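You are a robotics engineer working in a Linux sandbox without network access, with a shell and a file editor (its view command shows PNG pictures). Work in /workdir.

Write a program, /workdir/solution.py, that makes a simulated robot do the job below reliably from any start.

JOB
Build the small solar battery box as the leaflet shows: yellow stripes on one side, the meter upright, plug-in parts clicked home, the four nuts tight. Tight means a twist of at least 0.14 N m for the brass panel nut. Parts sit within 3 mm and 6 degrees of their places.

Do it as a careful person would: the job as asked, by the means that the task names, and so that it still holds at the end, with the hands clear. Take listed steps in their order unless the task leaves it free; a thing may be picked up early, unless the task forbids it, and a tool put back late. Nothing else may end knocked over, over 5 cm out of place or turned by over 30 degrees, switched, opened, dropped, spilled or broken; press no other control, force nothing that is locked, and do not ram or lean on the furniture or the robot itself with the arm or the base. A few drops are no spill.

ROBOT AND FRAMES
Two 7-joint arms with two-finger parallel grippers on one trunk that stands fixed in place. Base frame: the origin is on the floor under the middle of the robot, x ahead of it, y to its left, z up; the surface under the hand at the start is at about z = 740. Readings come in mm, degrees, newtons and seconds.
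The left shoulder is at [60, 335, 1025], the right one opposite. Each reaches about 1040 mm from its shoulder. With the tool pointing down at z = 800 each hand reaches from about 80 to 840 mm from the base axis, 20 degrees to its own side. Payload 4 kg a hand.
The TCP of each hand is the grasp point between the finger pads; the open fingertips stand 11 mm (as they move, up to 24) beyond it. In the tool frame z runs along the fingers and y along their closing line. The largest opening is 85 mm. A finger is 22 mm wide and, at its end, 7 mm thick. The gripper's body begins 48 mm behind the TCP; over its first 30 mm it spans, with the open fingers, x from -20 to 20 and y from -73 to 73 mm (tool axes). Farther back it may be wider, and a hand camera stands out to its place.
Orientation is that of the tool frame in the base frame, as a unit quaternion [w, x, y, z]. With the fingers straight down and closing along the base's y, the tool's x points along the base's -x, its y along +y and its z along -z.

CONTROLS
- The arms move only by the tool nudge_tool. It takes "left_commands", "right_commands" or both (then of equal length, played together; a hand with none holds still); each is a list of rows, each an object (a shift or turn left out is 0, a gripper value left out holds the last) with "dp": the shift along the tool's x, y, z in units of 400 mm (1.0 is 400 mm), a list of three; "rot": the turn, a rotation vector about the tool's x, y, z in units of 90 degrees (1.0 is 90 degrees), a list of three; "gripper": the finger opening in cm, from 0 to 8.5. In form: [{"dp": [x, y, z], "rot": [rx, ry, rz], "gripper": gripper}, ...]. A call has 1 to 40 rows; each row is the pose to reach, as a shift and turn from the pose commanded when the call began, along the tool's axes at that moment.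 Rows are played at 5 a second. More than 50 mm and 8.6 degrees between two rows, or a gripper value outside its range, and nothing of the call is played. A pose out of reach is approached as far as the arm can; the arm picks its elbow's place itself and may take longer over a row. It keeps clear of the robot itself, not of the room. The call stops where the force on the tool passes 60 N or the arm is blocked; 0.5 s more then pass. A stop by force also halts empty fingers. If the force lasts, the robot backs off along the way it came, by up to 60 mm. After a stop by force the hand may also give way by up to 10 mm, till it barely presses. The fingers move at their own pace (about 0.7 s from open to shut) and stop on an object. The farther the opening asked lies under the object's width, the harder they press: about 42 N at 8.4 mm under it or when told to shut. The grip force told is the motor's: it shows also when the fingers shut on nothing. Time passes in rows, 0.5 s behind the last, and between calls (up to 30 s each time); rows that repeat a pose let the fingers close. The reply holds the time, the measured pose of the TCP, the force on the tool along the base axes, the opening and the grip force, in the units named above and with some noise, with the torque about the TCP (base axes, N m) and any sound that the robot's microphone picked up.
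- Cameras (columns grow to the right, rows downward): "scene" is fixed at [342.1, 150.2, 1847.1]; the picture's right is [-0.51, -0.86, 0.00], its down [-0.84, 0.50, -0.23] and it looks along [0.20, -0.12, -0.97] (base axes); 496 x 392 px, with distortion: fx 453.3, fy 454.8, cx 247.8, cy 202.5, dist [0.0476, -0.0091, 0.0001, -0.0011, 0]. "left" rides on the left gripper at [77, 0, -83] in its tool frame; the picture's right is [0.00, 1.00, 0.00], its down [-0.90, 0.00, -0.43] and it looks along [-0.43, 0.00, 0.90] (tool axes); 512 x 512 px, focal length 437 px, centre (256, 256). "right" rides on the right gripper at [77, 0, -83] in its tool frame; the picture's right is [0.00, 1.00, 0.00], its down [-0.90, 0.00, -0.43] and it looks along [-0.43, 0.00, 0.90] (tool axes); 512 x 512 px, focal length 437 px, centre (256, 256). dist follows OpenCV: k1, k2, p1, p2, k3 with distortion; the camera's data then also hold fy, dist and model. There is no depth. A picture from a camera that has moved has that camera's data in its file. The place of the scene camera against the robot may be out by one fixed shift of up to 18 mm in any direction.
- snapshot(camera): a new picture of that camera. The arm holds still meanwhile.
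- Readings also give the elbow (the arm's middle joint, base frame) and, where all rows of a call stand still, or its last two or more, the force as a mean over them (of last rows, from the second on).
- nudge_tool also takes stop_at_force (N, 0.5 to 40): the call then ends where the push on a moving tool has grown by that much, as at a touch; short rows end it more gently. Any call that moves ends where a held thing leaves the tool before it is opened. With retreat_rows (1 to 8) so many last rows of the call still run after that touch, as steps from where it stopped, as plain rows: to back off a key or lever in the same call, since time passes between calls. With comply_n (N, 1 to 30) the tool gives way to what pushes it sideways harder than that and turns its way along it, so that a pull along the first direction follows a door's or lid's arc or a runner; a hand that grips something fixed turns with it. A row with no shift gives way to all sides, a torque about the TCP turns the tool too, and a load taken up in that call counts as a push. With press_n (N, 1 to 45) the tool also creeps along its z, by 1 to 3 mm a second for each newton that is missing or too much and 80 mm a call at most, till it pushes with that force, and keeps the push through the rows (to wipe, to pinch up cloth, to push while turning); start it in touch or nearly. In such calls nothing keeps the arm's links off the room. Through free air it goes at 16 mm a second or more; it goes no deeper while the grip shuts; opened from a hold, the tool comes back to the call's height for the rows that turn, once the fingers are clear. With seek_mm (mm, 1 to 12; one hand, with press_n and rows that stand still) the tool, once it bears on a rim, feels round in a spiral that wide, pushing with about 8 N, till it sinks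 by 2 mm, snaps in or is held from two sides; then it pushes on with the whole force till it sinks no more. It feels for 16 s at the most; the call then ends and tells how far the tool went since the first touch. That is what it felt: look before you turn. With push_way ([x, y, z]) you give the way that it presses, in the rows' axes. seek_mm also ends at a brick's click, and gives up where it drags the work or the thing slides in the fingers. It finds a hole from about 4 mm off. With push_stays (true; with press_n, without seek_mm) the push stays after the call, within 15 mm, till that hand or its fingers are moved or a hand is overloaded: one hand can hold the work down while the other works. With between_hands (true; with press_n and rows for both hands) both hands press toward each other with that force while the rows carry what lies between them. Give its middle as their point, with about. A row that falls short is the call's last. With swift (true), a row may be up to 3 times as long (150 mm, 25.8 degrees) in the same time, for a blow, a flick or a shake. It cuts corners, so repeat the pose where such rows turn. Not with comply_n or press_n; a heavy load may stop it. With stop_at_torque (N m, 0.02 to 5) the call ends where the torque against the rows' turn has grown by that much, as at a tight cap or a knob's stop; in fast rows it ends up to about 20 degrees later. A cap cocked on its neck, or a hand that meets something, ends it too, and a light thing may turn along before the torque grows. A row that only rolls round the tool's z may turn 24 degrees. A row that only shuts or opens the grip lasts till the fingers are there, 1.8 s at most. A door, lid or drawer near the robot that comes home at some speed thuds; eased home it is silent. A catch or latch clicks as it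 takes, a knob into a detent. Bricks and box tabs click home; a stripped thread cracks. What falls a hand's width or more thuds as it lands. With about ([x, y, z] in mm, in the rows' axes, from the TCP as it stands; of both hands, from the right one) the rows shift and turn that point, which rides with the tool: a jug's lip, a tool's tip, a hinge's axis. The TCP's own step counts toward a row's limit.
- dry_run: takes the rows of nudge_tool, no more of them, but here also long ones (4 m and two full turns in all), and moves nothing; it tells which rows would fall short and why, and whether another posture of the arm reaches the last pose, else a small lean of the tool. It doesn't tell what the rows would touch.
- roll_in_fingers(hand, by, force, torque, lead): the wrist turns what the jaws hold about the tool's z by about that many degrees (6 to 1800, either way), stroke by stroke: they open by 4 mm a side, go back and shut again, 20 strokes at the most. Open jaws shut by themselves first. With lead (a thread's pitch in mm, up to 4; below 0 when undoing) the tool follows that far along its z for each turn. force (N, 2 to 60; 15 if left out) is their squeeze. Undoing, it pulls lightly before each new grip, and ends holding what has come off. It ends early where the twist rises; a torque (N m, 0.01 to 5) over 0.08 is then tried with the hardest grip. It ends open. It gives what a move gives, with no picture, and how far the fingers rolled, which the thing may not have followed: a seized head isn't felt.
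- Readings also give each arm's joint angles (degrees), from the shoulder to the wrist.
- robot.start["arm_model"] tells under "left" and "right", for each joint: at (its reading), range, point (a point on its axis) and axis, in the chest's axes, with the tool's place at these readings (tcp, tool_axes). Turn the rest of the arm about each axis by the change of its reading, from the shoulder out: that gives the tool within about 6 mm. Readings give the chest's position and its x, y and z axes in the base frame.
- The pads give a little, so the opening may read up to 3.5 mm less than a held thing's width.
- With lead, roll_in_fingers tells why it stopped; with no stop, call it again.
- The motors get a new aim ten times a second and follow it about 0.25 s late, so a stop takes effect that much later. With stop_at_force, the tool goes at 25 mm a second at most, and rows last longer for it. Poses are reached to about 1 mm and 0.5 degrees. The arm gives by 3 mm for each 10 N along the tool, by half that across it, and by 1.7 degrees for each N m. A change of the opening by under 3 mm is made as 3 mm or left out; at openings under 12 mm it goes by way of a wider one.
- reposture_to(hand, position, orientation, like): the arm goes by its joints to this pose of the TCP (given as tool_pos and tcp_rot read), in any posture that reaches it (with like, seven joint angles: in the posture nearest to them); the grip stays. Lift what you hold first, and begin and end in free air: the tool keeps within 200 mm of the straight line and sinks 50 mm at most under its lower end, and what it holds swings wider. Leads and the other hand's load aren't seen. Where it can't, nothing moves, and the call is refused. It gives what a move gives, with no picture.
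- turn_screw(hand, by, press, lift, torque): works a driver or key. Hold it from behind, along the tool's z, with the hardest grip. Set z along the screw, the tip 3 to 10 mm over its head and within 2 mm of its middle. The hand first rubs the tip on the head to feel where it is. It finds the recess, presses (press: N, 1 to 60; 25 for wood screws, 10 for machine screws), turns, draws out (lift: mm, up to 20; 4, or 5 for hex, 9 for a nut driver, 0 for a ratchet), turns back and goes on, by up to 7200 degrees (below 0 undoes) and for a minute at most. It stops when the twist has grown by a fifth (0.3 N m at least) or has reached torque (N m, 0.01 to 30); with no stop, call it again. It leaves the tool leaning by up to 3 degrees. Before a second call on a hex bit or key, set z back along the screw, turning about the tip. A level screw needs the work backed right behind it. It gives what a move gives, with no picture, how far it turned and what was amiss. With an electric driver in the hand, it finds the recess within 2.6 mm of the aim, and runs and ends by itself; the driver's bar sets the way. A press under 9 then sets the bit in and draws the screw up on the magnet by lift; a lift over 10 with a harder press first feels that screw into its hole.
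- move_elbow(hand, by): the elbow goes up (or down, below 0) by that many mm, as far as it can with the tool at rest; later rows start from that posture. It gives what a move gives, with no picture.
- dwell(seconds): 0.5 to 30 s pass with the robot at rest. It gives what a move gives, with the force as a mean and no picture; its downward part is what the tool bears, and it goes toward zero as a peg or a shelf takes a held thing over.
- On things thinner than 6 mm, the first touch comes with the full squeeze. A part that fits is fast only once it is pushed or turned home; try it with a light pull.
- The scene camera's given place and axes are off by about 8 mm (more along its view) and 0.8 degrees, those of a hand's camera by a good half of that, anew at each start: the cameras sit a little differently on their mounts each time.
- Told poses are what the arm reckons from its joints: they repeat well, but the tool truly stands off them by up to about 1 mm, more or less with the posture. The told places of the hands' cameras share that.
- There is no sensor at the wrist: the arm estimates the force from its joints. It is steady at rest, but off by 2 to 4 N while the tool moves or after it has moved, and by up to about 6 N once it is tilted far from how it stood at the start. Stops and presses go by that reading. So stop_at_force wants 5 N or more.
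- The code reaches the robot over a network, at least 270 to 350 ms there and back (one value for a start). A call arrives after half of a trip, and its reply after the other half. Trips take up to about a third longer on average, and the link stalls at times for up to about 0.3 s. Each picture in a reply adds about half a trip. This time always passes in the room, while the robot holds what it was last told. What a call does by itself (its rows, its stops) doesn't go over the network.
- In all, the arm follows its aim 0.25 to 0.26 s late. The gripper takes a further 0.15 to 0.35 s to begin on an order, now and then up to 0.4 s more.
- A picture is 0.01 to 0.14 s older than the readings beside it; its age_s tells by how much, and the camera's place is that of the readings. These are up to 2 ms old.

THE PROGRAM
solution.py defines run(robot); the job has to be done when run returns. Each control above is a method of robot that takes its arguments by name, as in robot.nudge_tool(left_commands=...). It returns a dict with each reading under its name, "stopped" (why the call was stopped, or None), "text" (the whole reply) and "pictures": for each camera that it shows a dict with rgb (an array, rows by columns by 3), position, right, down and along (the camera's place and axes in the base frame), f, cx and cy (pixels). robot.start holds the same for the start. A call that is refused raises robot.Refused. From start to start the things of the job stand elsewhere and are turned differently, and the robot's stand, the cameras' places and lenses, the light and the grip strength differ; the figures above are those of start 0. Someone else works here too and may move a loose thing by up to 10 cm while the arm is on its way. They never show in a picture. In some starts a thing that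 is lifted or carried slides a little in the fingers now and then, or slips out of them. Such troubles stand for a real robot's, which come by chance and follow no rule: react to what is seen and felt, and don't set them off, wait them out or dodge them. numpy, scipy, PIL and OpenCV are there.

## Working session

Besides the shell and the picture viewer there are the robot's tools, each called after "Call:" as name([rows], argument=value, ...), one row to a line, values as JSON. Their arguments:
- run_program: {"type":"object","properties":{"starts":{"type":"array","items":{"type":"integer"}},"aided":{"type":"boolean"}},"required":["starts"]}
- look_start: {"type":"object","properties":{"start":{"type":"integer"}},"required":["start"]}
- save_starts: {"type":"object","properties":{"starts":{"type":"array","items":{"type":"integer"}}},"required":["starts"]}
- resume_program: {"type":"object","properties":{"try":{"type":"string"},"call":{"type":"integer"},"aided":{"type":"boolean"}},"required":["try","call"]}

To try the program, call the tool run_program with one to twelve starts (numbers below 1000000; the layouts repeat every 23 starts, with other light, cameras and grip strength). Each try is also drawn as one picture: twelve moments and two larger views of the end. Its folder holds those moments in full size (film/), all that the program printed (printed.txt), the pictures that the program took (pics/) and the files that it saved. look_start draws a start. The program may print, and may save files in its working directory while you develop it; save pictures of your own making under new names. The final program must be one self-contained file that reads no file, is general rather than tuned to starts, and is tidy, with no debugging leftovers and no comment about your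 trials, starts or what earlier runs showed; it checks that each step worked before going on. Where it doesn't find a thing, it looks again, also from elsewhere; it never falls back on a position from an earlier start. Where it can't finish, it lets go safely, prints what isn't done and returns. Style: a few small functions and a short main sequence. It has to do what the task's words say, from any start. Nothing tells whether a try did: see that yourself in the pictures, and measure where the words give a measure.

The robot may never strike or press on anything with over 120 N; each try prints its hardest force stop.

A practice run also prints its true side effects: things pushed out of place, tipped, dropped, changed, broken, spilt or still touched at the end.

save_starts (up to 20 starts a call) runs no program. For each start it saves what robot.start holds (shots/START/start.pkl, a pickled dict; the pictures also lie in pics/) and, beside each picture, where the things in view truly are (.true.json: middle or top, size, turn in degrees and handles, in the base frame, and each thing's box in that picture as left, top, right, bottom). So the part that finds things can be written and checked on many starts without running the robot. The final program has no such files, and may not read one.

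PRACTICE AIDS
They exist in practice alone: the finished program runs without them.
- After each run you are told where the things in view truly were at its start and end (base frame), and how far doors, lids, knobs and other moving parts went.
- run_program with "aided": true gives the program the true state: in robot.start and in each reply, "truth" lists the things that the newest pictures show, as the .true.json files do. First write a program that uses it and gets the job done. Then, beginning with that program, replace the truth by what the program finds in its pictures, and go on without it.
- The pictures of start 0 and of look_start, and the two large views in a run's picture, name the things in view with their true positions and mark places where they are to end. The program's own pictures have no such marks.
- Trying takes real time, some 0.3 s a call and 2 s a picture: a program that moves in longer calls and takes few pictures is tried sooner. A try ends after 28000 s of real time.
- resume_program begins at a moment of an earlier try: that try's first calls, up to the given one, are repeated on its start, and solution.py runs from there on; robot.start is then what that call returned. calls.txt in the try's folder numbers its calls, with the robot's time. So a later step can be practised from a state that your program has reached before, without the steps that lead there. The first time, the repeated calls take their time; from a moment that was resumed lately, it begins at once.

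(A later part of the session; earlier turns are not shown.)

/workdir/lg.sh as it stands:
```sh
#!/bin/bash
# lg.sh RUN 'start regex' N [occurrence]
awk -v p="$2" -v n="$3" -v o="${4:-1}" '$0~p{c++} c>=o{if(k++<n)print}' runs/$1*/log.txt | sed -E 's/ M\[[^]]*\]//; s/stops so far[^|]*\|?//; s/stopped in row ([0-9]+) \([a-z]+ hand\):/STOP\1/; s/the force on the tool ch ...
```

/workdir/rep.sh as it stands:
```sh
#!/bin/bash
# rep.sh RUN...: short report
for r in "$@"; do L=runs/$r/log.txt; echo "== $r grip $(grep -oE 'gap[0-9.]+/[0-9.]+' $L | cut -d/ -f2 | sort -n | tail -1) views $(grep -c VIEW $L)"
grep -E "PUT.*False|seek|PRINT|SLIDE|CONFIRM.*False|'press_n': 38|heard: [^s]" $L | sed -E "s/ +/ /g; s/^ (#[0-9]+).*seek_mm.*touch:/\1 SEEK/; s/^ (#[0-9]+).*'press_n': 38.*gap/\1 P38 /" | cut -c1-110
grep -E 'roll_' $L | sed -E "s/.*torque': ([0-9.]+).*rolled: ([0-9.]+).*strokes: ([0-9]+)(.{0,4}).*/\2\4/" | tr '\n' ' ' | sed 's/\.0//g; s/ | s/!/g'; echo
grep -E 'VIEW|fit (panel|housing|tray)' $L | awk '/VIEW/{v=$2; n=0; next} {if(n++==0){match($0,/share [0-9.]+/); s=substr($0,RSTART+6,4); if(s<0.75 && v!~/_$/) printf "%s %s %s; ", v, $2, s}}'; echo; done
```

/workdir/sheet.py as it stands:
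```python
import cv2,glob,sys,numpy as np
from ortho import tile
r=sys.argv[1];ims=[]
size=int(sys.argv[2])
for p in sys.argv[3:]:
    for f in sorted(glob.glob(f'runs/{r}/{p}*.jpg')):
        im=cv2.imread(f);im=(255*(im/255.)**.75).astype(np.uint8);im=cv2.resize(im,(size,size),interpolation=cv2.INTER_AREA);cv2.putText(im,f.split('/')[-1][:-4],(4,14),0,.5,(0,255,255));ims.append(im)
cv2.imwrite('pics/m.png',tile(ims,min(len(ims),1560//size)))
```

```bash
cd /workdir; ./rep.sh 027_start5 | grep -v PRINT; grep -E "^PUT|^TAKE" runs/027_start5/log.txt | cut -c1-110; ./lg.sh 027_start5 'HUNT usb' 26
```

```text
== 027_start5 grip 40.5 views 117
#179 P38 24.1/39.9 heard: snap
SLIDE meter [ 0. -0. 0. 0. 0. 1.]

045_purple_fuse housing 0.74; 048_panel panel 0.29; 049_panel panel 0.22; 077_usb_socket panel 0.69; 117_green_lamp panel 0.72; 
TAKE battery left yaw 217 -> 282 lean 0 w 43
TAKE battery left yaw 57 -> 102 lean 0 w 43
PUT battery True [ 0.37  0.03  0.3  -0.18 -0.14  0.06]
TAKE black link left yaw 163 -> 192 lean 0 w 14
PUT black link True [-0.5   0.46  0.71  0.14  0.22  0.3 ]
TAKE red link left yaw 140 -> 192 lean 0 w 14
TAKE red link left yaw 217 -> 192 lean 0 w 14
PUT red link True [-0.22 -0.24  0.73 -0.03 -0.34 -0.06]
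TAKE relay right yaw -169 -> -169 lean 6 w 24
TAKE relay right yaw -79 -> -78 lean 0 w 24
PUT relay True [-0.98  0.32  0.13  0.19  0.31  0.05]
TAKE controller left yaw 101 -> 102 lean 0 w 24
TAKE controller left yaw 101 -> 102 lean 0 w 24
PUT controller True [-0.22  0.77  0.14  0.23 -0.11  0.04]
TAKE orange fuse left yaw 191 -> 191 lean 0 w 6
TAKE orange fuse left yaw 192 -> 191 lean 0 w 6
PUT orange fuse True [ 0.22  0.88 -0.24 -0.03 -0.34  0.26]
TAKE purple fuse left yaw 192 -> 192 lean 0 w 6
PUT purple fuse True [ 0.07  0.61 -0.89 -0.08  0.35  0.28]
TAKE panel left yaw 101 -> 102 lean 0 w 13
TAKE panel left yaw 109 -> 102 lean 0 w 13
PUT panel True [ 0.36  0.42 -0.49  0.18  0.14  0.03]
TAKE nut 1 left yaw 102 -> 192 lean 0 w 20
TAKE nut 1 left yaw 192 -> 192 lean 0 w 20
PUT nut 1 True [-1.37 -0.21  0.08 -0.14 -0.22 -0.3 ]
TAKE nut 2 right yaw -169 -> -169 lean 0 w 20
TAKE nut 2 right yaw -169 -> -169 lean 0 w 20
PUT nut 2 True [-0.45 -0.19  0.26  0.22 -0.14 -0.01]
TAKE nut 3 left yaw 191 -> 191 lean 0 w 20
PUT nut 3 True [-0.74 -0.26 -0.37  0.01  0.11 -0.07]
TAKE nut 4 left yaw 192 -> 192 lean 0 w 20
PUT nut 4 True [-0.14 -0.28  0.24  0.01  0.11 -0.19]
TAKE usb socket right yaw -169 -> -168 lean 9 w 35
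TAKE usb socket left yaw 227 -> 192 lean 0 w 35
PUT usb socket True [-0.37  1.5   0.18  0.46 -0.04 -0.2 ]
TAKE rocker right yaw -168 -> -169 lean 12 w 17
TAKE rocker left yaw 167 -> 191 lean 0 w 17
PUT rocker True [-0.23  1.39  1.17  0.24  0.09  0.05]
TAKE meter left yaw 191 -> 192 lean 3 w 37
TAKE meter left yaw 156 -> 192 lean 0 w 37
PUT meter True [0.47 1.42 0.3  0.47 0.06 1.12]
TAKE white jack right yaw -168 -> -168 lean 0 w 22
TAKE white jack left yaw 201 -> 192 lean 0 w 22
PUT white jack True [ 0.13  1.52  1.92  0.33 -0.15  0.2 ]
TAKE black jack right yaw -169 -> -78 lean 0 w 22
TAKE black jack left yaw 202 -> 102 lean 0 w 22
PUT black jack True [-0.03  0.47  0.92 -0.18 -0.14  0.08]
TAKE yellow jack right yaw -169 -> -168 lean 3 w 22
PUT yellow jack True [-0.56  0.47 -0.35  0.35  0.13  0.04]
TAKE blue lamp right yaw -169 -> -169 lean 0 w 13
TAKE blue lamp left yaw 191 -> 191 lean 0 w 13
PUT blue lamp True [ 0.43  0.55 -0.14 -0.14 -0.22  0.26]
TAKE green lamp right yaw -169 -> -79 lean 0 w 13
TAKE green lamp left yaw 191 -> 101 lean 0 w 13
PUT green lamp True [-1.21  1.09  1.63  0.52  0.27  0.47]
PRINT HUNT usb socket True 2 [553.19 105.76 832.09 -42.8 0. ]
TAKE usb socket left yaw 227 -> 192 lean 0 w 35
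 #391 t943.8 l n20 [559.8, 113.7, 923.1] F[-0.6, -1.0, 0.5] gap47.2/0.0 
VIEW 075_usb_socket left call 392 [ 559.8 113.7 923.1 -132.71 179.89]
 fit usb socket [-0.48 0.97 -0.05 0. 0. -4.69] share 0.95 at [553.5 106.8 832.04 -47.49 0. ]
 #393 t946.0 l n4 [553.2, 107.1, 872.3] F[1.3, -1.2, -1.4] gap47.2/0.1 
 #394 t947.9 l n3 {'saf': 10} [553.7, 106.9, 857.6] F[-0.7, 1.3, 0.6] gap47.2/0.1 
 #395 t949.7 l n2 [553.9, 106.8, 858.0] F[-0.8, 1.2, 0.8] gap34.6/39.3 
VIEW 076_usb_socket left call 396 [ 553.9 106.8 858. -137.7 179.66]
 fit usb socket [ 0.16 0.35 0. -0. 0. -0.5 ] share 0.83 at [554.19 106.77 832.05 -48.19 0.34]
 #397 t952.2 l n5 [553.9, 106.7, 873.3] F[-0.1, -0.2, -0.6] gap34.6/39.2 
 #398 t954.8 l n9 [626.5, 155.1, 901.1] F[-0.2, 0.3, -0.1] gap34.6/39.8 
VIEW 077_usb_socket left call 399 [ 626.5 155.1 901.1 -167.94 179.74]
 truth held teal usb insert [-0.73 0.92 5.64] -0.6 1
 fit panel [-0.1 -0.22 -0.08 0. 0. -0.96] share 0.69 at [562.99 188.85 815.92 -79.4 0. ]
 fit panel [-0. -0.03 -0.05 0. 0. 0. ] share 0.69 at [562.97 188.85 815.87 -79.39 0. ]
 fit panel [-0.09 -0.23 -0.09 0. 0. -0.68] share 0.69 at [562.99 188.84 815.91 -79.39 0. ]
 fit panel [-0.5 1.11 -0.09 0. 0. -0.13] share 0.29 at [555.33 195.32 815.91 -88.81 0. ]
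 fit panel [-0.11 0.06 -0.09 0. 0. 0.67] share 0.24 at [581.22 179.92 815.91 -60.1 0. ]
 fit panel [-2.41 0.6 0.06 0. 0. -1.16] share 0.31 at [556.91 179.26 816.06 -69.9 0. ]
 fit usb socket [-0.05 0.01 0.03 -0.05 -0.01 -0. ] share 0.87 at [626.52 155.1 875.17 -78.44 0.27]
 fit usb socket [-0.05 0.01 3.02 -0.04 -0.01 -0. ] share 0.87 at [626.52 155.09 875.17 -78.44 0.26]
 fit usb socket [-0.05 -0.01 1.82 -0.01 -0.03 -0. ] share 0.33 at [626.5 155.09 870.97 -78.44 0.23]
 fit usb socket [-0.04 0.02 -2.27 -0.05 -0.02 -0. ] share 0.31 at [626.53 155.1 863.87 -78.44 0.26]
 #400 t957.7 l n3 [614.6, 151.5, 891.3] F[1.1, 0.1, 0.0] gap34.6/40.1 
 #401 t960.1 l n3 {'saf': 12} [614.9, 152.2, 863.1] F[0.2, 0.1, 1.6] gap34.6/39.8 
```

```bash
cd /workdir && python3 sheet.py 027_start5 768 077 117
```

```text
(no output)
```

View /workdir/pics/m.png

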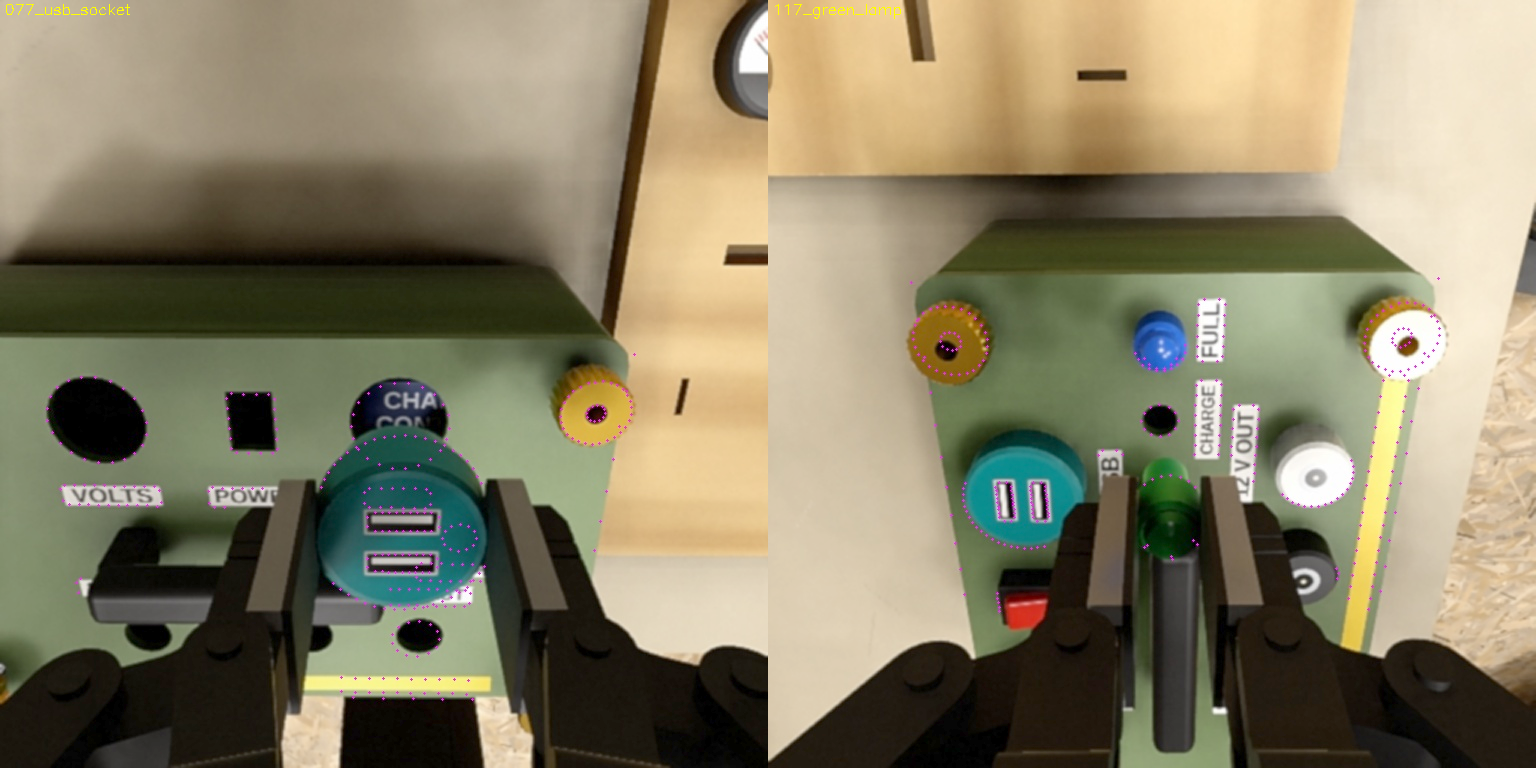

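```bash
cd /workdir && head -c 900 runs/027_start5/calls.txt; echo; ls runs/027_start5/pics | head -5; awk 'length>120{print FILENAME":"FNR": "length}' src/*.py; python3 -m pyflakes --version; python3 -m pycodestyle --version
```

```text
1 2.7 s nudge_tool
2 4.0 s nudge_tool
3 4.3 s snapshot
4 6.4 s nudge_tool
5 6.7 s snapshot
6 8.8 s nudge_tool
7 9.2 s snapshot
8 13.7 s nudge_tool
9 16.6 s nudge_tool
10 17.8 s nudge_tool
11 18.2 s snapshot
12 20.1 s nudge_tool
13 20.5 s snapshot
14 22.5 s nudge_tool
15 22.9 s snapshot
16 28.9 s nudge_tool
17 29.2 s snapshot
18 43.0 s nudge_tool
19 43.4 s snapshot
20 54.2 s nudge_tool
21 58.9 s nudge_tool
22 59.3 s snapshot
23 67.0 s nudge_tool
24 69.4 s nudge_tool
25 69.7 s snapshot
26 79.0 s nudge_tool
27 79.3 s snapshot
28 81.2 s nudge_tool
29 83.5 s nudge_tool
30 85.7 s nudge_tool
31 86.1 s snapshot
32 88.1 s nudge_tool
33 90.0 s nudge_tool
34 91.4 s nudge_tool
35 93.8 s nudge_tool
36 95.9 s nudge_tool
37 98.0 s nudge_tool
38 99.4 s nudge_tool
39 101.3 s nudge_tool
40 103.7 s nudge_tool
41 107.9 s nudge_tool
42 108.2 s snapshot
43 115.0 s nudge_tool
44 115.3 s snapshot
45 121.3 s nud
000_left.json
000_left.png
000_right.json
000_right.png
000_scene.json
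src/b_models.py:92: 122
src/b_models.py:97: 126
src/b_models.py:118: 141
src/b_models.py:145: 137
src/b_models.py:146: 123
src/b_models.py:168: 129
src/b_models.py:169: 132
src/b_models.py:170: 127
src/b_models.py:171: 125
src/c_vision.py:145: 121
src/c_vision.py:185: 124
src/d_hand.py:80: 135
src/e_bench.py:128: 121
src/e_bench.py:144: 125
src/e_bench.py:152: 140
src/e_bench.py:158: 132
src/f_steps.py:125: 121
python3.13: No module named pyflakes
python3.13: No module named pycodestyle
```

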